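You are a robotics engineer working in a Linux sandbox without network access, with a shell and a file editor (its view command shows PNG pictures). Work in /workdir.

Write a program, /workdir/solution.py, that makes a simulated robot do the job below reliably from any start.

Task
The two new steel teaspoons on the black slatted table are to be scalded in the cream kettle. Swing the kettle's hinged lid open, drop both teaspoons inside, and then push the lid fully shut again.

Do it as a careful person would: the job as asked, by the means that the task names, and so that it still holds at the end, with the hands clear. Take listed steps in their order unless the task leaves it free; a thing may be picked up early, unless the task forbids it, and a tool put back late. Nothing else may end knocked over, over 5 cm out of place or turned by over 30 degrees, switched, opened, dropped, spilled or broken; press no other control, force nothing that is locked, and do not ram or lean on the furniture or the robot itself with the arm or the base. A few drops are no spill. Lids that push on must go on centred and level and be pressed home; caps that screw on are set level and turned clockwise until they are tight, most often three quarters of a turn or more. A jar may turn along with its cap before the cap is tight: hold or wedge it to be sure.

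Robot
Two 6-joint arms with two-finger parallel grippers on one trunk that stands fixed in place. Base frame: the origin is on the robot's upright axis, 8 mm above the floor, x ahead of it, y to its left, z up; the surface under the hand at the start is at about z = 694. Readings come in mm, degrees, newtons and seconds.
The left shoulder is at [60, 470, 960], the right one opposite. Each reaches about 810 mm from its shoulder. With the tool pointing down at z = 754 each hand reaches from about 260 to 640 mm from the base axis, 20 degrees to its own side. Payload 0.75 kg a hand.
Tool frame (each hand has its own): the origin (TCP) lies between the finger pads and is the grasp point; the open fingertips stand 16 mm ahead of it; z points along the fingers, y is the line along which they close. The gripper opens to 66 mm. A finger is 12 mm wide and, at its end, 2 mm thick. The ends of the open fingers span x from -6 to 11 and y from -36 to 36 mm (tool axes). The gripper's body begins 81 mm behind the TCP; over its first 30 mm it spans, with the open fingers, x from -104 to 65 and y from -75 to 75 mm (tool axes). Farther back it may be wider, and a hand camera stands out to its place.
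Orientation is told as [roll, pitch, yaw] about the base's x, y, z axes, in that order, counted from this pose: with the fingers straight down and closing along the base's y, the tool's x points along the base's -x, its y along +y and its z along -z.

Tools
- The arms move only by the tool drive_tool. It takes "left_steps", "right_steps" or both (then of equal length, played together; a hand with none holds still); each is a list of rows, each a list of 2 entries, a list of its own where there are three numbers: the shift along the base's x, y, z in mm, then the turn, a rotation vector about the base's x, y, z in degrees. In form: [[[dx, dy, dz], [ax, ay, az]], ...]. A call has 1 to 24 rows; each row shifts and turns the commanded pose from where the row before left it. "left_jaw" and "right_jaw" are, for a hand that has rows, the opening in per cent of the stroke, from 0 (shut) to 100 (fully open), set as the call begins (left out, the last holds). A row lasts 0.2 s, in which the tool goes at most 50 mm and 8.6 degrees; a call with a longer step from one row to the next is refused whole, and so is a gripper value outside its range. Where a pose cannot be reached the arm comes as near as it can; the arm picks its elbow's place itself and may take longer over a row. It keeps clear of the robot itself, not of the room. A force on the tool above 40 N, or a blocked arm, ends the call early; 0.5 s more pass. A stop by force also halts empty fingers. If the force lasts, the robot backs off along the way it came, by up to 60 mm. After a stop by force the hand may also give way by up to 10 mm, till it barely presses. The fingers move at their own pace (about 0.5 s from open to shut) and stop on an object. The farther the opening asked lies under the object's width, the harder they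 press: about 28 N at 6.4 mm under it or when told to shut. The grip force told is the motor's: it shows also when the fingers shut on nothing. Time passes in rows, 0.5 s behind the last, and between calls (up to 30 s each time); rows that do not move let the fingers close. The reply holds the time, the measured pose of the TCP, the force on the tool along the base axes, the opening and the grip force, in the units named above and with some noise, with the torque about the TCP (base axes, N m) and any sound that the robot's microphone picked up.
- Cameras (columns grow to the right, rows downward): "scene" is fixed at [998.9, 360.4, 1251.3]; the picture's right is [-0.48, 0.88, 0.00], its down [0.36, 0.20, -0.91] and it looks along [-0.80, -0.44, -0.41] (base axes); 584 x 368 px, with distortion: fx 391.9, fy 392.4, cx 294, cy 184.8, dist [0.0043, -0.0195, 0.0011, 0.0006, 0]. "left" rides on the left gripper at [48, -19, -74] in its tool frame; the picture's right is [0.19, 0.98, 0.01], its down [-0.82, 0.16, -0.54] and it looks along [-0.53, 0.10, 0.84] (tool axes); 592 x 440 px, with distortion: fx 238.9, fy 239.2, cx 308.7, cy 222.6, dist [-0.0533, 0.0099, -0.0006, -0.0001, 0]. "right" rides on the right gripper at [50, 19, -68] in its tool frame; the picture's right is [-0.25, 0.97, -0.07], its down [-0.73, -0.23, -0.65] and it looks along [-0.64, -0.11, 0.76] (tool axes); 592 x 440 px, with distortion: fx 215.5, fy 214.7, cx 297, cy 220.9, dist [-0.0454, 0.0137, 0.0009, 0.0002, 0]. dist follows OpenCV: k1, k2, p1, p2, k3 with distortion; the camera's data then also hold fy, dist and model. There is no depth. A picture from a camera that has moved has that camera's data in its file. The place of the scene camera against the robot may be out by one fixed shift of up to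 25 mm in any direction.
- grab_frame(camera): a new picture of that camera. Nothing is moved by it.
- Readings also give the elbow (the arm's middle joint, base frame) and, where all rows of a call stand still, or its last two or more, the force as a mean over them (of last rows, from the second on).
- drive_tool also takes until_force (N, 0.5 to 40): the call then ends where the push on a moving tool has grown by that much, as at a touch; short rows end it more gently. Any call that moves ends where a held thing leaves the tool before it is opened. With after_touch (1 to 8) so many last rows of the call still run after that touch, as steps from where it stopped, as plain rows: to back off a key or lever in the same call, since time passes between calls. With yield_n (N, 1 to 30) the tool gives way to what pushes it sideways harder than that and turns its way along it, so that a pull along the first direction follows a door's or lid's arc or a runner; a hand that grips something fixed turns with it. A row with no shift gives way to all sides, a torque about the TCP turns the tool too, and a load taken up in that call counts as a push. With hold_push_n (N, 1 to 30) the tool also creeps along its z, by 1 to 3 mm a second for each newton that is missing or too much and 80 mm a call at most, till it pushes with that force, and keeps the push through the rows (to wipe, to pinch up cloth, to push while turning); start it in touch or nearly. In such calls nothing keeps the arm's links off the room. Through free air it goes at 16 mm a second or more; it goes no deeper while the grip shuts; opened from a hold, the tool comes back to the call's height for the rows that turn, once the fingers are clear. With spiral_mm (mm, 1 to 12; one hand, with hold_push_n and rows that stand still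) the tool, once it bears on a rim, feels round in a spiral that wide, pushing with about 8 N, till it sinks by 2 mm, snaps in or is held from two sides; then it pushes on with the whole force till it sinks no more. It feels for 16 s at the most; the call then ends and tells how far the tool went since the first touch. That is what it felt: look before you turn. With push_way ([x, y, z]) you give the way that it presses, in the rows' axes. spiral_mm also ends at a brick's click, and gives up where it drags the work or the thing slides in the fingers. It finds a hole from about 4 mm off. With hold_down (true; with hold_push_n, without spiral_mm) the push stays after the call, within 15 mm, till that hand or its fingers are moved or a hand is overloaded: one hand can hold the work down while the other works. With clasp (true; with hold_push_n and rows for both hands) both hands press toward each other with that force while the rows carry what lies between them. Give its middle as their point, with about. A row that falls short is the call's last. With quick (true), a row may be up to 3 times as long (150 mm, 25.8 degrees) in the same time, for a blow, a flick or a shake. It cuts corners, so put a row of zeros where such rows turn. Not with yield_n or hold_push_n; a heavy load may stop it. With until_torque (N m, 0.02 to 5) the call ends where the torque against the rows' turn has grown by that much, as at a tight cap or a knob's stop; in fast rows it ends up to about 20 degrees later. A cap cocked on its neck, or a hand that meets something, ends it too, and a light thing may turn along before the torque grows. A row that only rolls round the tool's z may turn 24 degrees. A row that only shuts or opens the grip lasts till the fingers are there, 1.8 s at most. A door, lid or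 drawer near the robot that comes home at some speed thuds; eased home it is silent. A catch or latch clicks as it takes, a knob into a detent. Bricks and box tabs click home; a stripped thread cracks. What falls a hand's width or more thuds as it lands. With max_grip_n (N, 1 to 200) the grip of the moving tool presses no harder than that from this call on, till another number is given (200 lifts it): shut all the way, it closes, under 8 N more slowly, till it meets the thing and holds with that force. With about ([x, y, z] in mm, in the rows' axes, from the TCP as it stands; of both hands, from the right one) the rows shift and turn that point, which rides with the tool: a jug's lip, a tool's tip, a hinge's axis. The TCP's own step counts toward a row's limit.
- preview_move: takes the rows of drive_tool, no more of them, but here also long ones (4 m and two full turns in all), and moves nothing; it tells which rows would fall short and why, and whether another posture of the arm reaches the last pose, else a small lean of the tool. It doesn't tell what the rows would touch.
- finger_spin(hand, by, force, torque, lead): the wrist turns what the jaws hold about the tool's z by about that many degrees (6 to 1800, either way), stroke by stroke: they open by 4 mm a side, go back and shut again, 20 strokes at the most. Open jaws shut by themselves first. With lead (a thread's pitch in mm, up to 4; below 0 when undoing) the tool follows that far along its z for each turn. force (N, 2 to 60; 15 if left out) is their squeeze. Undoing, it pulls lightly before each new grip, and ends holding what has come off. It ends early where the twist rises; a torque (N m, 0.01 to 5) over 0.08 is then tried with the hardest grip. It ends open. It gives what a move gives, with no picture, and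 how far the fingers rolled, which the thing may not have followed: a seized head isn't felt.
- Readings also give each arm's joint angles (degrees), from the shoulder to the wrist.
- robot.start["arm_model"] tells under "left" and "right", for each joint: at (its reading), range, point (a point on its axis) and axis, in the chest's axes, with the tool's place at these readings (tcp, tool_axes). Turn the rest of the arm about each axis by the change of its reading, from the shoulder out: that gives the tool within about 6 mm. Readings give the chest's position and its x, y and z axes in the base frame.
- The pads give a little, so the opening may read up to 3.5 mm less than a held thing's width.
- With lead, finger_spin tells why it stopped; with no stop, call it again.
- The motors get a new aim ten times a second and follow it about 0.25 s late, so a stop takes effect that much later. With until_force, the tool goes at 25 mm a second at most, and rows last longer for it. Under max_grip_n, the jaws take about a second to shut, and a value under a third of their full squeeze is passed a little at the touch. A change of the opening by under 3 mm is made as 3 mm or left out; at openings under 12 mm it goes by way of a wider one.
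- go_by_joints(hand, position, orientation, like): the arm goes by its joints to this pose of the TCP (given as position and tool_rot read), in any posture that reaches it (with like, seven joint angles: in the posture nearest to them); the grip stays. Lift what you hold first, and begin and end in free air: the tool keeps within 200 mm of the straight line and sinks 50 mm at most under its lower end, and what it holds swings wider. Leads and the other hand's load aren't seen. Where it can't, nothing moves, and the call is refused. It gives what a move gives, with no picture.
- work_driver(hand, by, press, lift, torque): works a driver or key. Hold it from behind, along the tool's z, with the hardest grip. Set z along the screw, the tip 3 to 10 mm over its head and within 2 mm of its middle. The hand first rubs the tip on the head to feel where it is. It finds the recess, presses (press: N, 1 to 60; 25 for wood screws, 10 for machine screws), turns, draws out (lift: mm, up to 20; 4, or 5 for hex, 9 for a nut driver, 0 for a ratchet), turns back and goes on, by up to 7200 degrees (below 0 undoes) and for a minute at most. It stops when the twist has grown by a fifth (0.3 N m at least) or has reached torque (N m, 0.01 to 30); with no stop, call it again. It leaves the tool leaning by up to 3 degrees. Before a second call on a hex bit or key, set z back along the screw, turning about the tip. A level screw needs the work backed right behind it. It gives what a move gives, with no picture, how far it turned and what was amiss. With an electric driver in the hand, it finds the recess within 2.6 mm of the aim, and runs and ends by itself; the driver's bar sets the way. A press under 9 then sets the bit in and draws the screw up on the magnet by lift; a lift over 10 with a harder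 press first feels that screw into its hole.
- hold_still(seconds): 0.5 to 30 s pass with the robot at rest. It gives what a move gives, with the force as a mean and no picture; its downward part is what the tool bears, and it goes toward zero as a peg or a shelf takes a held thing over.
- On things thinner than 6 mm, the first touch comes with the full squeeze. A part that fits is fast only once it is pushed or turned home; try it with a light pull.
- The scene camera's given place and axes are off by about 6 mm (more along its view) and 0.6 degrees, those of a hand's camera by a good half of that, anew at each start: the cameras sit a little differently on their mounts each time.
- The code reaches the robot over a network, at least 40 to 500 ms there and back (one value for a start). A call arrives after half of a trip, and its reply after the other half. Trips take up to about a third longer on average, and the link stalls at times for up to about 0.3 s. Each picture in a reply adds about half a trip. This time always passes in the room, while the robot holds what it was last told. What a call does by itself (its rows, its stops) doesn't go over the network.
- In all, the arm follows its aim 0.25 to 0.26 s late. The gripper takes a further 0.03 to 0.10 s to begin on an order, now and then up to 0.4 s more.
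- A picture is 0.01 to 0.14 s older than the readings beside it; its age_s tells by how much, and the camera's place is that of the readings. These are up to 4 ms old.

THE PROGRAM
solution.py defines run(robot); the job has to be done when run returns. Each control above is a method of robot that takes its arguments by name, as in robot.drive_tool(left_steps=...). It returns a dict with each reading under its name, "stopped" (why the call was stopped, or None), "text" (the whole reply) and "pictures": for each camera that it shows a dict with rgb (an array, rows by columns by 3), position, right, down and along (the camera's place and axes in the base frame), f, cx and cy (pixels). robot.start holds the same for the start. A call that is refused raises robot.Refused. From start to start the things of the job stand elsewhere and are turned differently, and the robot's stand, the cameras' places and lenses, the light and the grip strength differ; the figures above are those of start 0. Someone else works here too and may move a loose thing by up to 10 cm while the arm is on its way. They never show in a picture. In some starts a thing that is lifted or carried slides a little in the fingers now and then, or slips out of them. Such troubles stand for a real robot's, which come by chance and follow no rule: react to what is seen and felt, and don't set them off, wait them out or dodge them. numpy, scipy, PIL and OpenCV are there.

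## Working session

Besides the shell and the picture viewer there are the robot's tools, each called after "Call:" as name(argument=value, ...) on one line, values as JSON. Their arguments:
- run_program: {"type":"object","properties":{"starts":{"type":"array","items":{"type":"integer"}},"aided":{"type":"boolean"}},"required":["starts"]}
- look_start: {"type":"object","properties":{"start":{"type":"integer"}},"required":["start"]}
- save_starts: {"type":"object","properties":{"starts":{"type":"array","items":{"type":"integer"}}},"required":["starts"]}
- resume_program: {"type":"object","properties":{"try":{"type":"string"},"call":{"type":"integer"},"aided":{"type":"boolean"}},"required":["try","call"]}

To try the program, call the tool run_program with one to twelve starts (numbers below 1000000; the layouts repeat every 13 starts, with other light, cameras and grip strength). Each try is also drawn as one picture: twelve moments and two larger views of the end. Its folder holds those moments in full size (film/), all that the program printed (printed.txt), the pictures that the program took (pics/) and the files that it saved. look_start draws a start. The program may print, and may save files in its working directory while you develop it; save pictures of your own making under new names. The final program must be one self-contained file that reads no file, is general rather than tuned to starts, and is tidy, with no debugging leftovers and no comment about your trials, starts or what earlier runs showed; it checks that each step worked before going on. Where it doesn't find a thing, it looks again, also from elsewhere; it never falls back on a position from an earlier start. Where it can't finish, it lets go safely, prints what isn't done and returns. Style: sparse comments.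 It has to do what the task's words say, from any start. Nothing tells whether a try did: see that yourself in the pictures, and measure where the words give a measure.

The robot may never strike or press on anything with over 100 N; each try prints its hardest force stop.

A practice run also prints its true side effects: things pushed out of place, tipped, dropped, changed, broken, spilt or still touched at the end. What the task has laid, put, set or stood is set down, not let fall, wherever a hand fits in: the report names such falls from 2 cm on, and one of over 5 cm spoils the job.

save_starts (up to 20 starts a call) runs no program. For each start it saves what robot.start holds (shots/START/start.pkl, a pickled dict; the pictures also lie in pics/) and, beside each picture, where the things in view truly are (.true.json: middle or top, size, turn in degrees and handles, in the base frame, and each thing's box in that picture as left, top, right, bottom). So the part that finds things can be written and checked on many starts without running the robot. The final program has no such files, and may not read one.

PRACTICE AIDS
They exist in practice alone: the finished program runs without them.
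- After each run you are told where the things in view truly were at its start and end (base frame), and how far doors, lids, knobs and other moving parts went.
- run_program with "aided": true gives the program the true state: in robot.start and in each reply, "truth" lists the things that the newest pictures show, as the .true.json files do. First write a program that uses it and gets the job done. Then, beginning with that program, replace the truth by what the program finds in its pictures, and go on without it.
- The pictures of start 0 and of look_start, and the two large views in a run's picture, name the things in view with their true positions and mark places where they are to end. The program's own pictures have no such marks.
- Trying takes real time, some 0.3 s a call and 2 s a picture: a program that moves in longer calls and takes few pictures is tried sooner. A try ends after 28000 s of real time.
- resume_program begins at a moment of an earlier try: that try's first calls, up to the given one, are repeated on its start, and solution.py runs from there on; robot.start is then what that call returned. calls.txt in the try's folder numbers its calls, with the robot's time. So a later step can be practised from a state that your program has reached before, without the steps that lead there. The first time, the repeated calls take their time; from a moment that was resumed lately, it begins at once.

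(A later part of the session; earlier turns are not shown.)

View /workdir/dev/ov_scene_0.png

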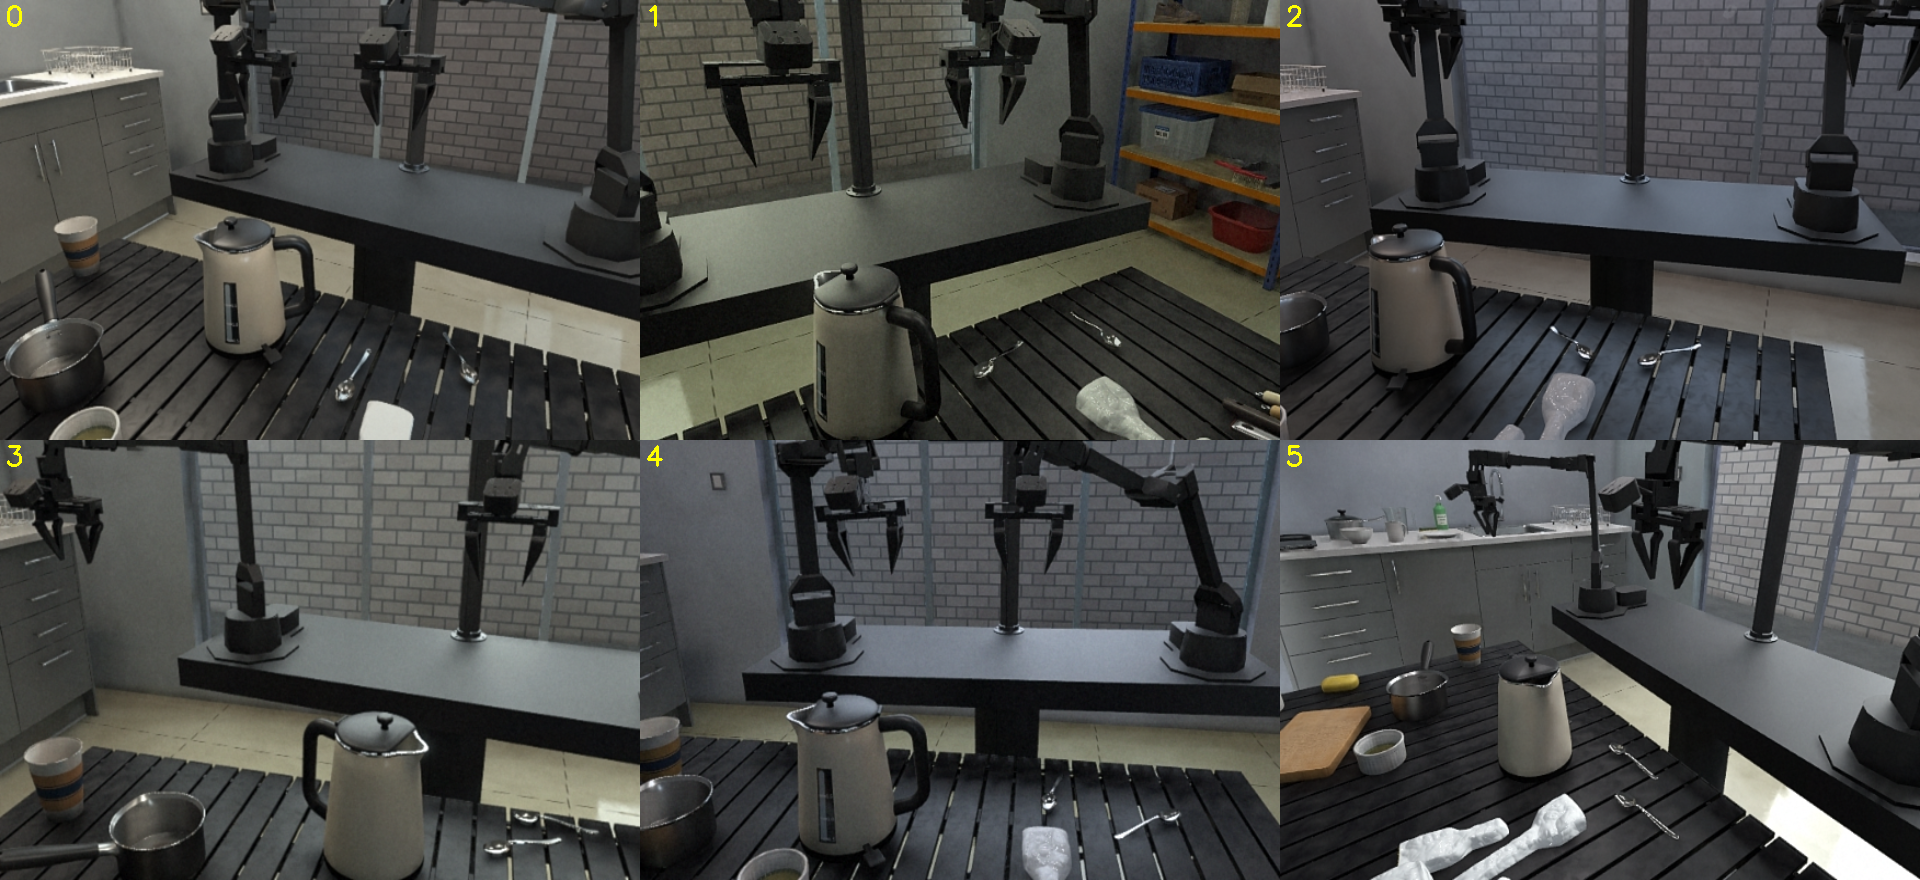

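View /workdir/dev/ov_scene_6.png

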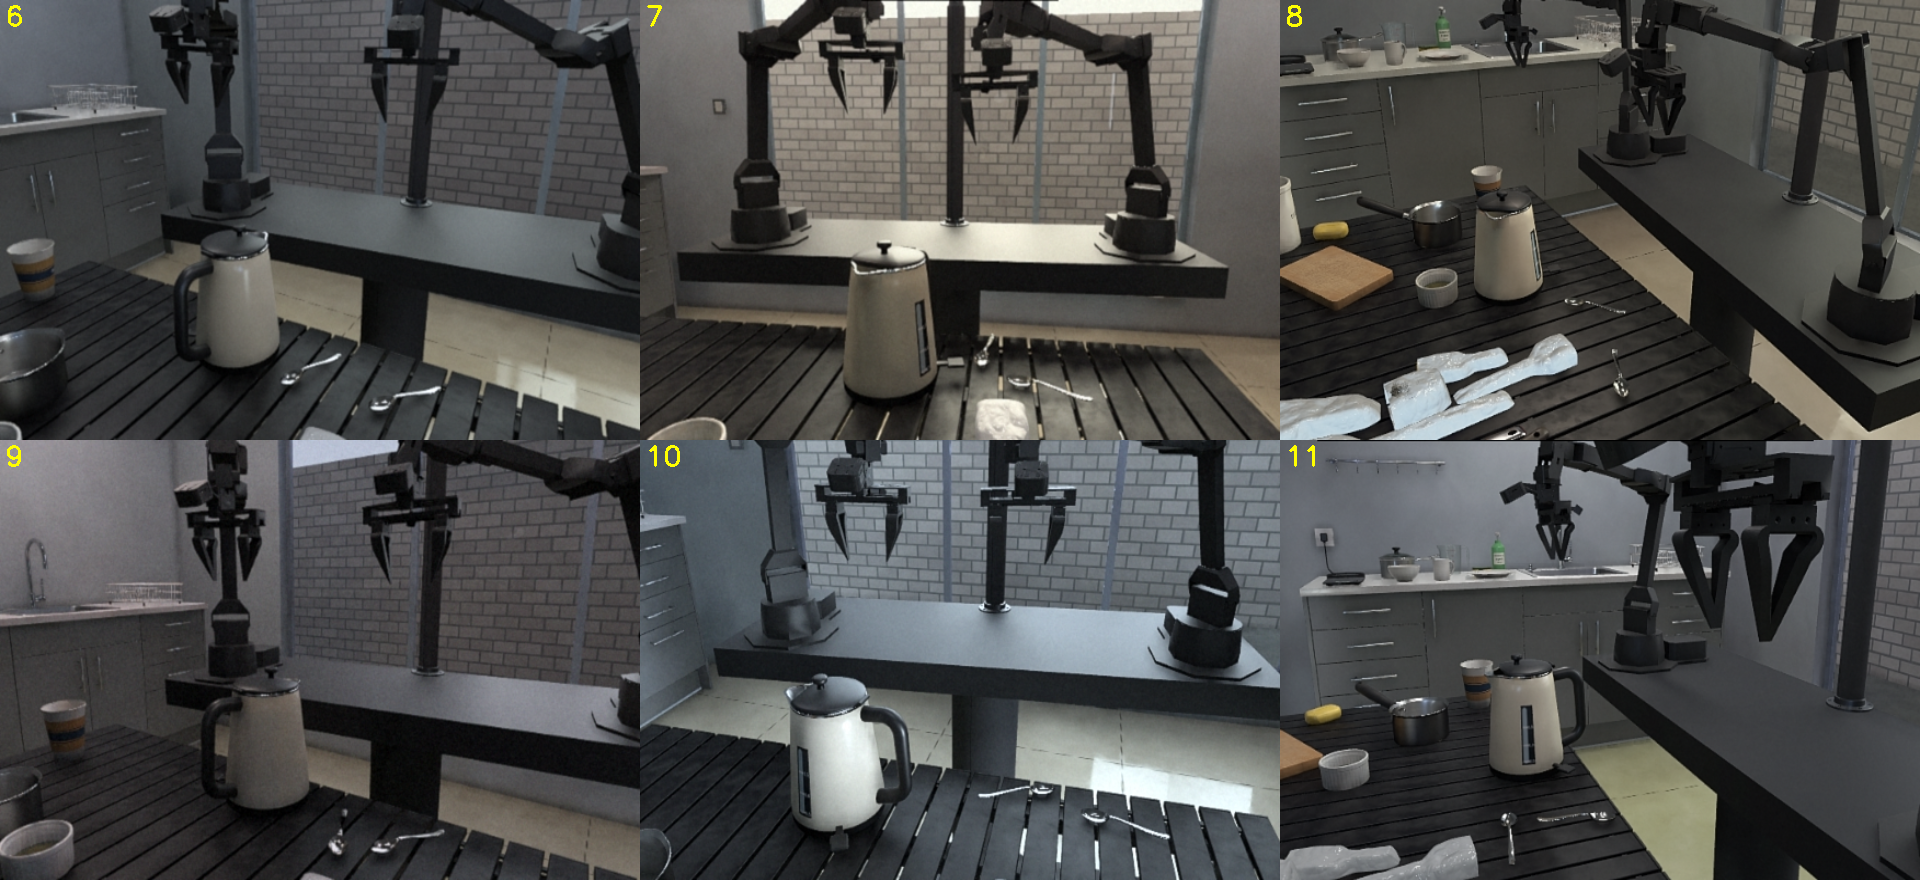

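View /workdir/dev/ov_left_0.png

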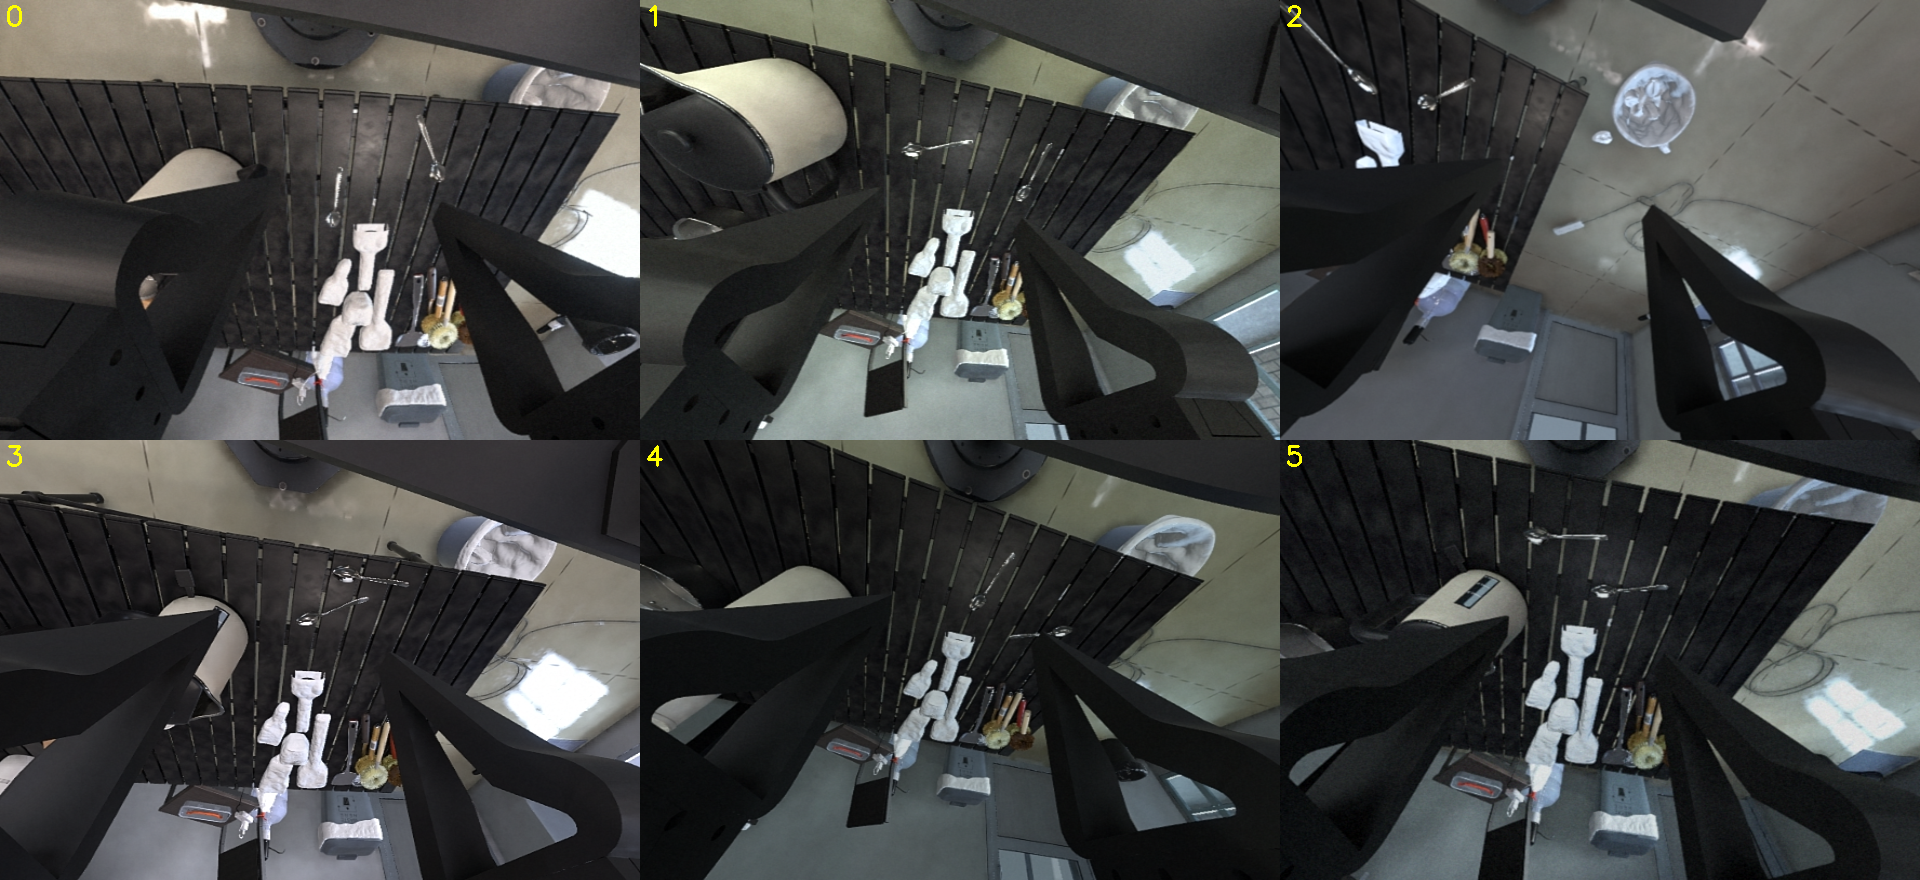

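View /workdir/dev/ov_right_6.png

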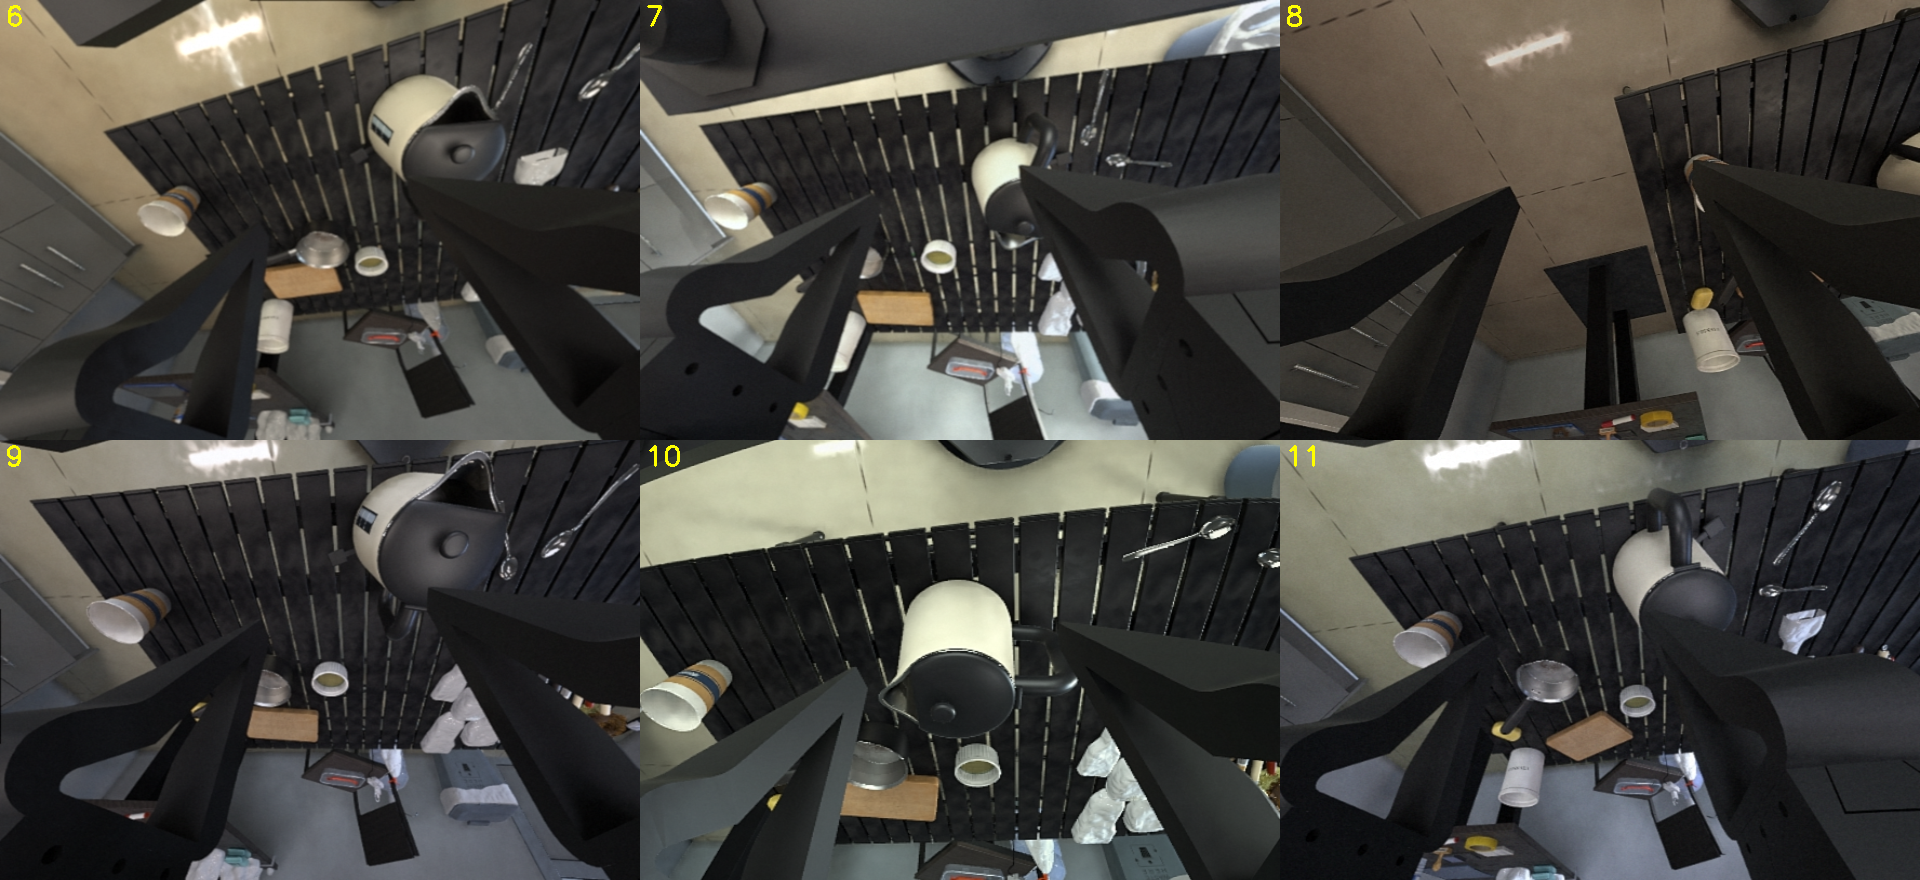

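```bash
cd /workdir; cat > dev/base.py <<'E'
import numpy as np, cv2, pickle, time
from scipy.spatial.transform import Rotation as Rot
R0 = np.diag([-1.0, 1.0, -1.0])
UP = np.array([0, 0, 1.0])
def unit(v):
    v = np.asarray(v, float); return v / np.linalg.norm(v)
def rotv(v): return Rot.from_rotvec(np.radians(v)).as_matrix()
def vrot(R): return np.degrees(Rot.from_matrix(R).as_rotvec())
def tool_R(rpy): return Rot.from_euler('xyz', rpy, degrees=True).as_matrix() @ R0
def heading(a): return np.array([np.cos(np.radians(a)), np.sin(np.radians(a)), 0.0])
class Bot:
    def __init__(s, robot):
        s.r = robot; s.last = robot.start; s.log = []; s.n = 0
        s.cmd = {h: s.pose(h) for h in ('left', 'right')}
    def pose(s, h): return np.array(s.last[h + '_position']), tool_R(s.last[h + '_tool_rot'])
    def show(s, h, tag=''):
        p, R = s.pose(h); L = s.last
        print(tag, 't', L['time_s'], 'p', p, 'dp', (p - s.cmd[h][0]).round(1), 'dr', vrot(R @ s.cmd[h][1].T).round(1), 'F', L[h + '_wrist_force'], 'T', L[h+'_wrist_torque'], 'w', L[h + '_gripper_width'], L[h + '_finger_force'], 'q', L[h + '_joint angles'], 'stop', L['stopped'], list(L['pictures']))
    def go(s, h, p, R=None, jaw=None, step=35, still=0, tag='', **kw):
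        p0, Ra = s.cmd[h]; p = np.array(p, float); R = Ra if R is None else R
        w = vrot(R @ Ra.T); n = int(max(1, np.ceil(np.linalg.norm(p - p0) / step), np.ceil(np.linalg.norm(w) / 8)))
        rows = [[((p - p0) / n).tolist(), (w / n).tolist()]] * n + [[[0, 0, 0], [0, 0, 0]]] * still
        if jaw is not None: kw[h + '_jaw'] = jaw
        for i in range(0, len(rows), 24):
            s.last = s.r.drive_tool(**{h + '_steps': rows[i:i + 24]}, **kw)
        s.cmd[h] = (p, R); s.show(h, tag)
    def snap(s, cam, tag=''):
        r = s.r.grab_frame(camera=cam); r['tag'] = tag
        pickle.dump(r, open(f'snap{s.n:03d}_{cam}.pkl', 'wb')); s.n += 1
        return r
E
cat dev/base.py > solution.py; cat >> solution.py <<'E'
def run(robot):
    b = Bot(robot)
    T = robot.start['truth']; print(T)
    T = T['things'] if isinstance(T, dict) else T
    lid = [t for t in T if t['name'] == 'kettle lid'][0]
    c = np.array(lid['centre']); knob = np.array(lid['handles'][0])
    b.go('left', [330, 300, 1000]); print(b.last['text'])
    r = b.snap('left'); print(r['text'], list(r))
    for i in range(3): b.go('left', [330, 300, 1000], tag='zero')
    b.go('right', c + [-60, 0, 180]); b.snap('right')
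    b.go('right', knob + [0, 0, 100], rotv([0, 0, 33]) @ R0); b.snap('right')
    b.go('right', knob + [0, 0, 50], rotv([0, 0, 33]) @ R0); b.snap('right'); b.snap('scene')
    b.go('right', knob + [0, 0, 50], rotv([0, 0, 123]) @ R0); b.snap('right'); b.snap('scene')
    b.go('right', knob + [0, 0, 50], rotv([0, 0, 33]) @ R0)
    b.go('right', knob + [0, 0, 50], rotv([0, 0, -57]) @ R0); b.snap('right'); b.snap('scene')
    b.go('right', knob + [0, 0, 50]-100*heading(33), rotv([0, 0, 33]) @ R0); b.snap('right')
    b.go('right', knob + [0, 0, 30]-90*heading(33), rotv([0, 0, 33]) @ rotv([0,-45,0])@ R0); b.snap('right');b.snap('scene')
    b.go('right', knob + [0, 0, 0]-90*heading(33), rotv([0, 0, 33]) @ rotv([0,-55,0])@ R0); b.snap('right');b.snap('scene')
    b.go('right', [330,-330,1050], R0)
    sp = [t for t in T if t['name'] == 'teaspoon']
    for t in sp:
        g = np.array(t['handles'][0])
        R = rotv([0, 0, t['yaw']]) @ R0
        b.go('left', g + [0, 0, 200], R); b.snap('left')
        b.go('left', g + [0, 0, 100], R); b.snap('left')
        b.go('left', g + [0, 0, 50], R); b.snap('left'); b.snap('scene')
        b.go('left', g + [0, 0, 50], R, jaw=50); b.snap('left')
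        b.go('left', g + [0, 0, 50], R, jaw=0); b.snap('left')
        R = rotv([0, 0, t['yaw']-90]) @ R0
        b.go('left', g + [0, 0, 200], jaw=100)
    b.go('left', g + [0, 0, 200], R)
    b.go('left', np.array(t['centre']) + [0, 0, 50], rotv([0, 0, t['yaw']-90]) @ rotv([0,-30,0])@ R0); b.snap('left')
    b.go('left', g + [0, 0, 200], R)
    print(robot.preview_move(left_steps=[[[400,0,0],[0,0,0]]]))
E
```

```text
(no output)
```

Call:
run_program(starts=[0], aided=true)

```text
start 0: the program ran to its end; ended at 58 s after 57 calls; force stops 0; side effects: none; picture: runs/002_start0/film.png
truly, at the start (base frame, mm): kettle lid middle [456.0, -113.0, 893.0], turned to -0.0 degrees (shut 0.0, open 82.0); teaspoon middle [457.0, 121.0, 701.0], turned 3.0 degrees; kettle middle [441.0, -90.0, 792.0], turned 123.0 degrees; teaspoon middle [329.0, 269.0, 701.0], turned 35.0 degrees; kettle switch middle [509.0, -17.0, 716.0], turned to -0.0 degrees (shut 0.0, open 14.0)
truly, at the end (base frame, mm): kettle lid middle [456.0, -113.0, 893.0], turned to -0.0 degrees (shut 0.0, open 82.0); teaspoon middle [457.0, 121.0, 701.0], turned 3.0 degrees; kettle middle [441.0, -90.0, 792.0], turned 123.0 degrees; teaspoon middle [329.0, 269.0, 701.0], turned 35.0 degrees; sauce ladle middle [620.0, 222.0, 700.0], turned -171.0 degrees; sauce ladle sleeve middle [622.0, 222.0, 701.0]; kettle switch middle [509.0, -17.0, 716.0], turned to -0.0 degrees (shut 0.0, open 14.0); paper cup middle [473.0, -597.0, 750.0], turned -87.0 degrees
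truly, parts that move: kettle lid turns from 0 (shut) to 82 (open) degrees: -0 at the start, -0 to -0 on the way, -0 at the end; kettle switch turns from 0 (shut) to 14 (open) degrees: -0 at the start, -0 to -0 on the way, -0 at the end
 None []
 t 49.4 p [307.6 262.6 896.4] dp [-5.4  4.6 -4.6] dr [1.1 0.5 0.2] F [1.1, 1.7, -9.5] T [-0.16, -0.28, -0.04] w 66.0 0.2 q [40.2, 2.7, 0.0, 119.7, -0.5, 58.7, 75.7] stop None []
 t 52.5 p [307.8 262.1 900.5] dp [-5.2  4.1 -0.5] dr [0.1 1.6 0.1] F [-4.9, 3.0, -5.5] T [-0.2, -0.25, 0.01] w 66.0 0.1 q [39.5, 2.5, 0.0, 119.0, 1.0, 59.8, -16.0] stop None []
 t 54.8 p [329.9 268.9 762.1] dp [ 0.9 -0.1 11.1] dr [-0.8  0.4 -0.7] F [2.0, -2.9, 5.1] T [0.37, 0.04, 0.03] w 66.0 0.0 q [28.4, 19.9, 0.0, 143.4, 126.5, 17.5, -151.5] stop None []
 t 57.4 p [309.4 264.7 899.3] dp [-3.6  6.7 -1.7] dr [0.2 2.1 0. ] F [0.2, 1.0, -9.8] T [-0.28, -0.18, 0.0] w 66.0 0.1 q [38.8, 2.8, 0.0, 118.9, 1.3, 60.2, -16.9] stop None []
{'stopped': None, 'text': 'left hand would fall short: row 1 (row 1: the arm is stretched; short by 103.0 mm and 0.0 degrees; no clear posture reaches the last pose from here)', 'left hand would fall short': 'row 1 (row 1: the arm is stretched; short by 103.0 mm and 0.0 degrees; no clear posture reaches the last pose from here)', 'truth': [{'name': 'kettle lid', 'centre': [456.0, -113.0, 893.0], 'handles': [[466.0, -127.0, 916.0]], 'moves': 'turns', 'axis': [-0.84, -0.55, 0.0], 'pivot': [425.0, -65.0, 893.0], 'now': -0.0, 'shut_open': [0.0, 82.0]}, {'name': 'teaspoon', 'centre': [457.0, 121.0, 701.0], 'size': [140.0, 29.0, 14.0], 'yaw': 3.0, 'tilt': 0, 'foot_top_z': [694.0, 708.0], 'handles': [[437.0, 120.0, 701.0]]}, {'name': 'kettle', 'centre': [441.0, -90.0, 792.0], 'size': [219.0, 156.0, 196.0], 'yaw': 123.0, 'tilt': 0, 'foot_top_z':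 [694.0, 890.0], 'handles': [[390.0, -11.0, 807.0]]}, {'name': 'teaspoon', 'centre': [329.0, 269.0, 701.0], 'size': [140.0, 29.0, 14.0], 'yaw': 35.0, 'tilt': 0, 'foot_top_z': [694.0, 708.0], 'handles': [[313.0, 258.0, 701.0]]}, {'name': 'sauce ladle', 'centre': [620.0, 222.0, 700.0], 'size': [217.0, 59.0, 42.0], 'yaw': -171.0, 'tilt': 13, 'foot_top_z': [655.0, 745.0]}, {'name': 'sauce ladle sleeve', 'centre': [622.0, 222.0, 701.0], 'corners': [[739.0, 229.0, 695.0], [735.0, 252.0, 695.0], [507.0, 240.0, 705.0], [518.0, 169.0, 694.0]], 'top_z': 727.0}, {'name': 'kettle switch', 'centre': [509.0, -17.0, 716.0], 'handles': [[511.0, -12.0, 720.0]], 'moves': 'turns', 'axis': [-0.89, 0.45, 0.0], 'pivot': [491.0, -52.0, 716.0], 'now': -0.0, 'shut_open': [0.0, 14.0]}, {'name': 'paper cup', 'centre': [473.0, -597.0, 750.0], 'size': [90.0, 88.0, 112.0], 'yaw': -87.0, 'tilt': 0, 'foot_top_z': [694.0, 807.0]}], 'pictures': {}}
```

```bash
cd /workdir/runs/002_start0; ls . pics; cut -c1-260 printed.txt | tail -n +2 | head -70; head -5 calls.txt; cat > ../../dev/mont.py <<'E'
import sys, cv2, numpy as np
def mont(files, out, cols=3, w=640, h=476, labels=None):
    ims=[]
    for i,f in enumerate(files):
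        im=cv2.imread(f) if isinstance(f,str) else f
        im=cv2.resize(im,(w,h),interpolation=cv2.INTER_CUBIC).copy()
        lab = labels[i] if labels else (f.split('/')[-1] if isinstance(f,str) else str(i))
        cv2.putText(im,lab,(5,20),0,0.6,(0,255,255),1); ims.append(im)
    while len(ims)%cols: ims.append(np.zeros_like(ims[0]))
    cv2.imwrite(out,np.vstack([np.hstack(ims[i:i+cols]) for i in range(0,len(ims),cols)]))
if __name__=='__main__':
    mont(sys.argv[3:],sys.argv[1],int(sys.argv[2]))
E
python3 ../../dev/mont.py /workdir/dev/m1.png 3 pics/*right.png;python3 ../../dev/mont.py /workdir/dev/m2.png 3 $(ls pics/*left.png | tail -n +2 | sed -n '1,5p;7p;8p;9p;12p')
```

```text
.:
calls.txt
film
film.png
pics
printed.txt
snap000_left.pkl
snap001_right.pkl
snap002_right.pkl
snap003_right.pkl
snap004_scene.pkl
snap005_right.pkl
snap006_scene.pkl
snap007_right.pkl
snap008_scene.pkl
snap009_right.pkl
snap010_right.pkl
snap011_scene.pkl
snap012_right.pkl
snap013_scene.pkl
snap014_left.pkl
snap015_left.pkl
snap016_left.pkl
snap017_scene.pkl
snap018_left.pkl
snap019_left.pkl
snap020_left.pkl
snap021_left.pkl
snap022_left.pkl
snap023_scene.pkl
snap024_left.pkl
snap025_left.pkl
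snap026_left.pkl
solution.py

pics:
000_left.json
000_left.png
000_right.json
000_right.png
000_scene.json
000_scene.png
002_left.json
002_left.png
008_right.json
008_right.png
010_right.json
010_right.png
012_right.json
012_right.png
013_scene.json
013_scene.png
015_right.json
015_right.png
016_scene.json
016_scene.png
020_right.json
020_right.png
021_scene.json
021_scene.png
023_right.json
023_right.png
026_right.json
026_right.png
027_scene.json
027_scene.png
029_right.json
029_right.png
030_scene.json
030_scene.png
033_left.json
033_left.png
036_left.json
036_left.png
038_left.json
038_left.png
039_scene.json
039_scene.png
041_left.json
041_left.png
043_left.json
043_left.png
047_left.json
047_left.png
049_left.json
049_left.png
051_left.json
051_left.png
052_scene.json
052_scene.png
054_left.json
054_left.png
056_left.json
056_left.png
061_left.json
061_left.png
 t 2.0 p [328.8 298.4 999.5] dp [-1.2 -1.6 -0.5] dr [ 0.2  1.  -0.1] F [11.0, -7.4, 2.8] T [0.25, 0.26, -0.01] w 66.0 0.1 q [32.5, -5.3, 0.0, 107.9, 0.1, 79.0, 32.3] stop None []
time_s: 2.0
left_position: [328.8, 298.4, 999.5]
left_tool_rot: [0.7, 1.3, -0.1]
left_wrist_force: [11.0, -7.4, 2.8]
left_wrist_torque: [0.25, 0.26, -0.01]
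left_gripper_width: 66.0
left_finger_force: 0.1
left_joint angles: [32.5, -5.3, 0.0, 107.9, 0.1, 79.0, 32.3]
left_elbow: [86.9, 453.0, 1263.9]
right_position: [314.0, -163.6, 1071.3]
right_tool_rot: [-0.6, 0.6, 0.0]
right_wrist_force: [-1.0, -1.9, -1.2]
right_wrist_torque: [-0.12, -0.02, -0.04]
right_gripper_width: 66.0
right_finger_force: 0.0
right_joint angles: [50.3, 8.2, 0.0, 77.5, 0.1, 95.2, 50.2]
right_elbow: [125.2, -392.0, 1248.0]
left joints allow a turn about the tool's z of: [200.0, -140.0]
chest position: [-0.1, -0.0, 959.9]
chest axes: [[1.0, 0.0, 0.0], [0.0, 1.0, 0.0], [0.0, 0.0, 1.0]]
taken ['stopped', 'text', 'taken', 'truth', 'pictures', 'tag']
zero t 3.1 p [328.8 299.6 999.1] dp [-1.2 -0.4 -0.9] dr [ 0.2  1.  -0. ] F [11.4, -8.7, 3.3] T [0.31, 0.26, 0.0] w 66.0 0.1 q [32.3, -5.4, 0.0, 108.1, 0.2, 78.9, 32.2] stop None []
zero t 4.0 p [328.8 299.6 999.1] dp [-1.2 -0.4 -0.9] dr [ 0.2  1.  -0. ] F [12.1, -8.3, 4.2] T [0.28, 0.26, -0.04] w 66.0 0.0 q [32.3, -5.4, 0.0, 108.1, 0.2, 78.9, 32.2] stop None []
zero t 4.9 p [328.8 299.6 999.1] dp [-1.2 -0.4 -0.9] dr [ 0.2  1.  -0. ] F [10.9, -8.8, 2.7] T [0.28, 0.27, 0.02] w 66.0 0.0 q [32.3, -5.4, 0.0, 108.1, 0.2, 78.9, 32.2] stop None []
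 t 6.2 p [ 393.6 -115.7 1074.6] dp [-2.4 -2.7  1.6] dr [ 0.1  0.1 -0. ] F [-16.6, -17.2, -12.5] T [0.1, -0.18, -0.02] w 66.0 0.1 q [46.7, 30.0, 0.0, 43.8, 0.1, 107.0, 46.6] stop None []
 t 8.2 p [ 463.2 -126.9 1015.3] dp [-2.8  0.1 -0.7] dr [ 0.2  0.7 -0.2] F [-21.6, -17.3, -8.3] T [-0.16, 0.29, -0.01] w 66.0 0.1 q [40.1, 39.7, 0.0, 38.4, 0.7, 102.4, 7.5] stop None []
 t 9.5 p [ 466.4 -125.4  954.2] dp [  0.4   1.6 -11.8] dr [-0.6  1.7 -0.2] F [19.9, 18.1, 4.8] T [-0.19, 0.17, -0.04] w 66.0 0.1 q [40.1, 40.1, 0.0, 49.4, 0.7, 92.2, 7.2] stop None []
 t 13.1 p [ 464.5 -129.3  957.6] dp [-1.5 -2.3 -8.4] dr [-1.3  2.5 -0.4] F [-6.4, -5.1, -4.3] T [0.08, 0.01, 0.0] w 66.0 0.0 q [39.9, 40.0, 0.0, 48.8, 0.6, 93.9, -82.7] stop None []
 t 16.7 p [ 464.8 -128.3  949.5] dp [ -1.2  -1.3 -16.5] dr [-0.6  2.1  0.4] F [18.1, 13.8, 2.7] T [-0.15, 0.08, 0.01] w 66.0 0.1 q [39.9, 39.6, 0.0, 51.2, 0.8, 91.3, 6.4] stop None []
 t 19.8 p [ 465.5 -130.1  950.9] dp [ -0.5  -3.1 -15.1] dr [-1.9  1.   0.3] F [-7.3, -6.1, -7.7] T [0.11, -0.24, 0.01] w 66.0 0.0 q [40.3, 39.2, 0.0, 51.6, -0.7, 91.2, 96.9] stop None []
 t 23.5 p [ 380.7 -181.1  957.4] dp [-1.4  0.4 -8.6] dr [-0.4  1.4 -0.4] F [14.7, 11.8, 1.6] T [-0.15, 0.27, -0.07] w 66.0 0.1 q [41.7, 17.1, 0.0, 86.8, 0.7, 77.5, 8.9] stop None []
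 t 25.6 p [ 391.  -178.4  941.4] dp [ 0.5 -2.4 -4.6] dr [-0.5  1.5  0. ] F [9.2, 9.5, -1.5] T [-0.09, 0.11, -0.16] w 66.0 0.0 q [44.9, 0.3, 0.0, 125.0, -33.8, 14.2, 41.9] stop None []
 t 27.1 p [ 391.3 -177.4  939.3] dp [ 0.8 -1.4 23.3] dr [-3.   5.5 -0. ] F [3.0, 3.7, 1.7] T [-0.15, -0.04, -0.26] w 66.0 0.0 q [45.6, 0.2, 0.0, 128.8, -72.3, 9.6, 80.8] stop None []
 t 30.2 p [ 325.6 -328.9 1073.2] dp [-4.4  1.1 23.2] dr [0.6 5.8 0.6] F [-12.1, -4.5, -7.8] T [0.0, -0.2, 0.02] w 66.0 0.0 q [25.9, -7.9, 0.0, 96.6, 3.1, 96.2, 25.5] stop None []
 t 32.2 p [434.6 126.5 902.6] dp [-2.4  6.5  1.6] dr [-0.4  0.2 -0.2] F [-14.7, 14.4, -3.0] T [-0.12, -0.28, -0.04] w 66.0 0.1 q [42.4, 34.0, 0.0, 70.1, 0.5, 75.8, 45.0] stop None []
 t 33.7 p [437.4 122.  808.9] dp [0.4 2.  7.9] dr [-0.6 -0.  -0.2] F [2.9, -3.8, 3.7] T [0.27, 0.18, -0.04] w 66.0 0.1 q [42.5, 41.7, 0.0, 75.2, 0.5, 62.7, 45.0] stop None []
 t 35.1 p [436.4 123.9 758.1] dp [-0.6  3.9  7.1] dr [-0.7 -0.1 -0.3] F [2.7, -3.8, 4.8] T [0.29, 0.17, -0.03] w 66.0 0.1 q [42.4, 46.6, 0.0, 76.7, 0.6, 56.2, 44.8] stop None []
 t 36.6 p [436.8 125.  756.5] dp [-0.2  5.   5.5] dr [-0.6 -0.3  0.2] F [1.1, -1.3, 3.5] T [0.03, 0.17, 0.04] w 33.0 0.1 q [42.4, 46.7, 0.0, 77.0, 0.3, 55.7, 45.4] stop None []
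 t 38.0 p [436.6 124.7 756.5] dp [-0.4  4.7  5.5] dr [-0.7 -0.2  0.2] F [-2.9, 0.8, 4.4] T [-0.1, -0.15, -0.01] w 0.0 21.9 q [42.4, 46.7, 0.0, 77.0, 0.4, 55.7, 45.3] stop None []
 t 39.9 p [429.9 127.  880.5] dp [ -7.1   7.  -20.5] dr [ 1.2  1.6 -0.1] F [-0.7, 1.2, -8.4] T [-0.12, -0.27, -0.04] w 65.5 0.0 q [42.7, 36.0, 0.0, 71.0, 0.3, 75.0, 45.5] stop None []
 t 41.8 p [312.2 257.7 901.5] dp [-0.8 -0.3  0.5] dr [ 0.5  0.6 -0.6] F [10.0, -9.3, -1.3] T [0.14, 0.29, 0.03] w 65.5 0.0 q [40.1, 3.1, 0.0, 118.1, 0.1, 59.6, 74.4] stop None []
 t 43.3 p [312.7 258.5 811.6] dp [-0.3  0.5 10.6] dr [-0.3 -0.8 -0. ] F [2.6, -2.3, 6.6] T [0.17, 0.28, 0.03] w 65.5 0.0 q [40.1, 13.8, 0.0, 125.1, -0.4, 40.3, 75.4] stop None []
 t 44.6 p [310.2 259.9 761. ] dp [-2.8  1.9 10. ] dr [-0.2 -0.9  0.1] F [3.8, -2.6, 5.8] T [0.2, 0.27, 0.07] w 65.5 0.2 q [40.2, 21.8, 0.0, 126.6, -0.6, 30.7, 75.8] stop None []
 t 46.2 p [309.8 259.9 759.6] dp [-3.2  1.9  8.6] dr [-0.5 -1.  -0. ] F [1.0, -0.2, 4.1] T [-0.11, -0.14, -0.04] w 32.5 0.0 q [40.2, 22.0, 0.0, 126.9, -0.4, 30.1, 75.5] stop None []
 t 47.5 p [309.8 259.9 759.6] dp [-3.2  1.9  8.6] dr [-0.5 -1.  -0. ] F [-0.4, 0.9, 3.6] T [-0.26, -0.27, 0.01] w 0.0 21.8 q [40.2, 22.0, 0.0, 126.9, -0.4, 30.1, 75.5] stop None []
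 t 49.4 p [307.6 262.6 896.4] dp [-5.4  4.6 -4.6] dr [1.1 0.5 0.2] F [1.1, 1.7, -9.5] T [-0.16, -0.28, -0.04] w 66.0 0.2 q [40.2, 2.7, 0.0, 119.7, -0.5, 58.7, 75.7] stop None []
 t 52.5 p [307.8 262.1 900.5] dp [-5.2  4.1 -0.5] dr [0.1 1.6 0.1] F [-4.9, 3.0, -5.5] T [-0.2, -0.25, 0.01] w 66.0 0.1 q [39.5, 2.5, 0.0, 119.0, 1.0, 59.8, -16.0] stop None []
 t 54.8 p [329.9 268.9 762.1] dp [ 0.9 -0.1 11.1] dr [-0.8  0.4 -0.7] F [2.0, -2.9, 5.1] T [0.37, 0.04, 0.03] w 66.0 0.0 q [28.4, 19.9, 0.0, 143.4, 126.5, 17.5, -151.5] stop None []
 t 57.4 p [309.4 264.7 899.3] dp [-3.6  6.7 -1.7] dr [0.2 2.1 0. ] F [0.2, 1.0, -9.8] T [-0.28, -0.18, 0.0] w 66.0 0.1 q [38.8, 2.8, 0.0, 118.9, 1.3, 60.2, -16.9] stop None []
{'stopped': None, 'text': 'left hand would fall short: row 1 (row 1: the arm is stretched; short by 103.0 mm and 0.0 degrees; no clear posture reaches the last pose from here)', 'left hand would fall short': 'row 1 (row 1: the arm is stretched; short by 103.0 
1 2.0 s drive_tool
2 2.2 s grab_frame
3 3.1 s drive_tool
4 4.0 s drive_tool
5 4.9 s drive_tool
```

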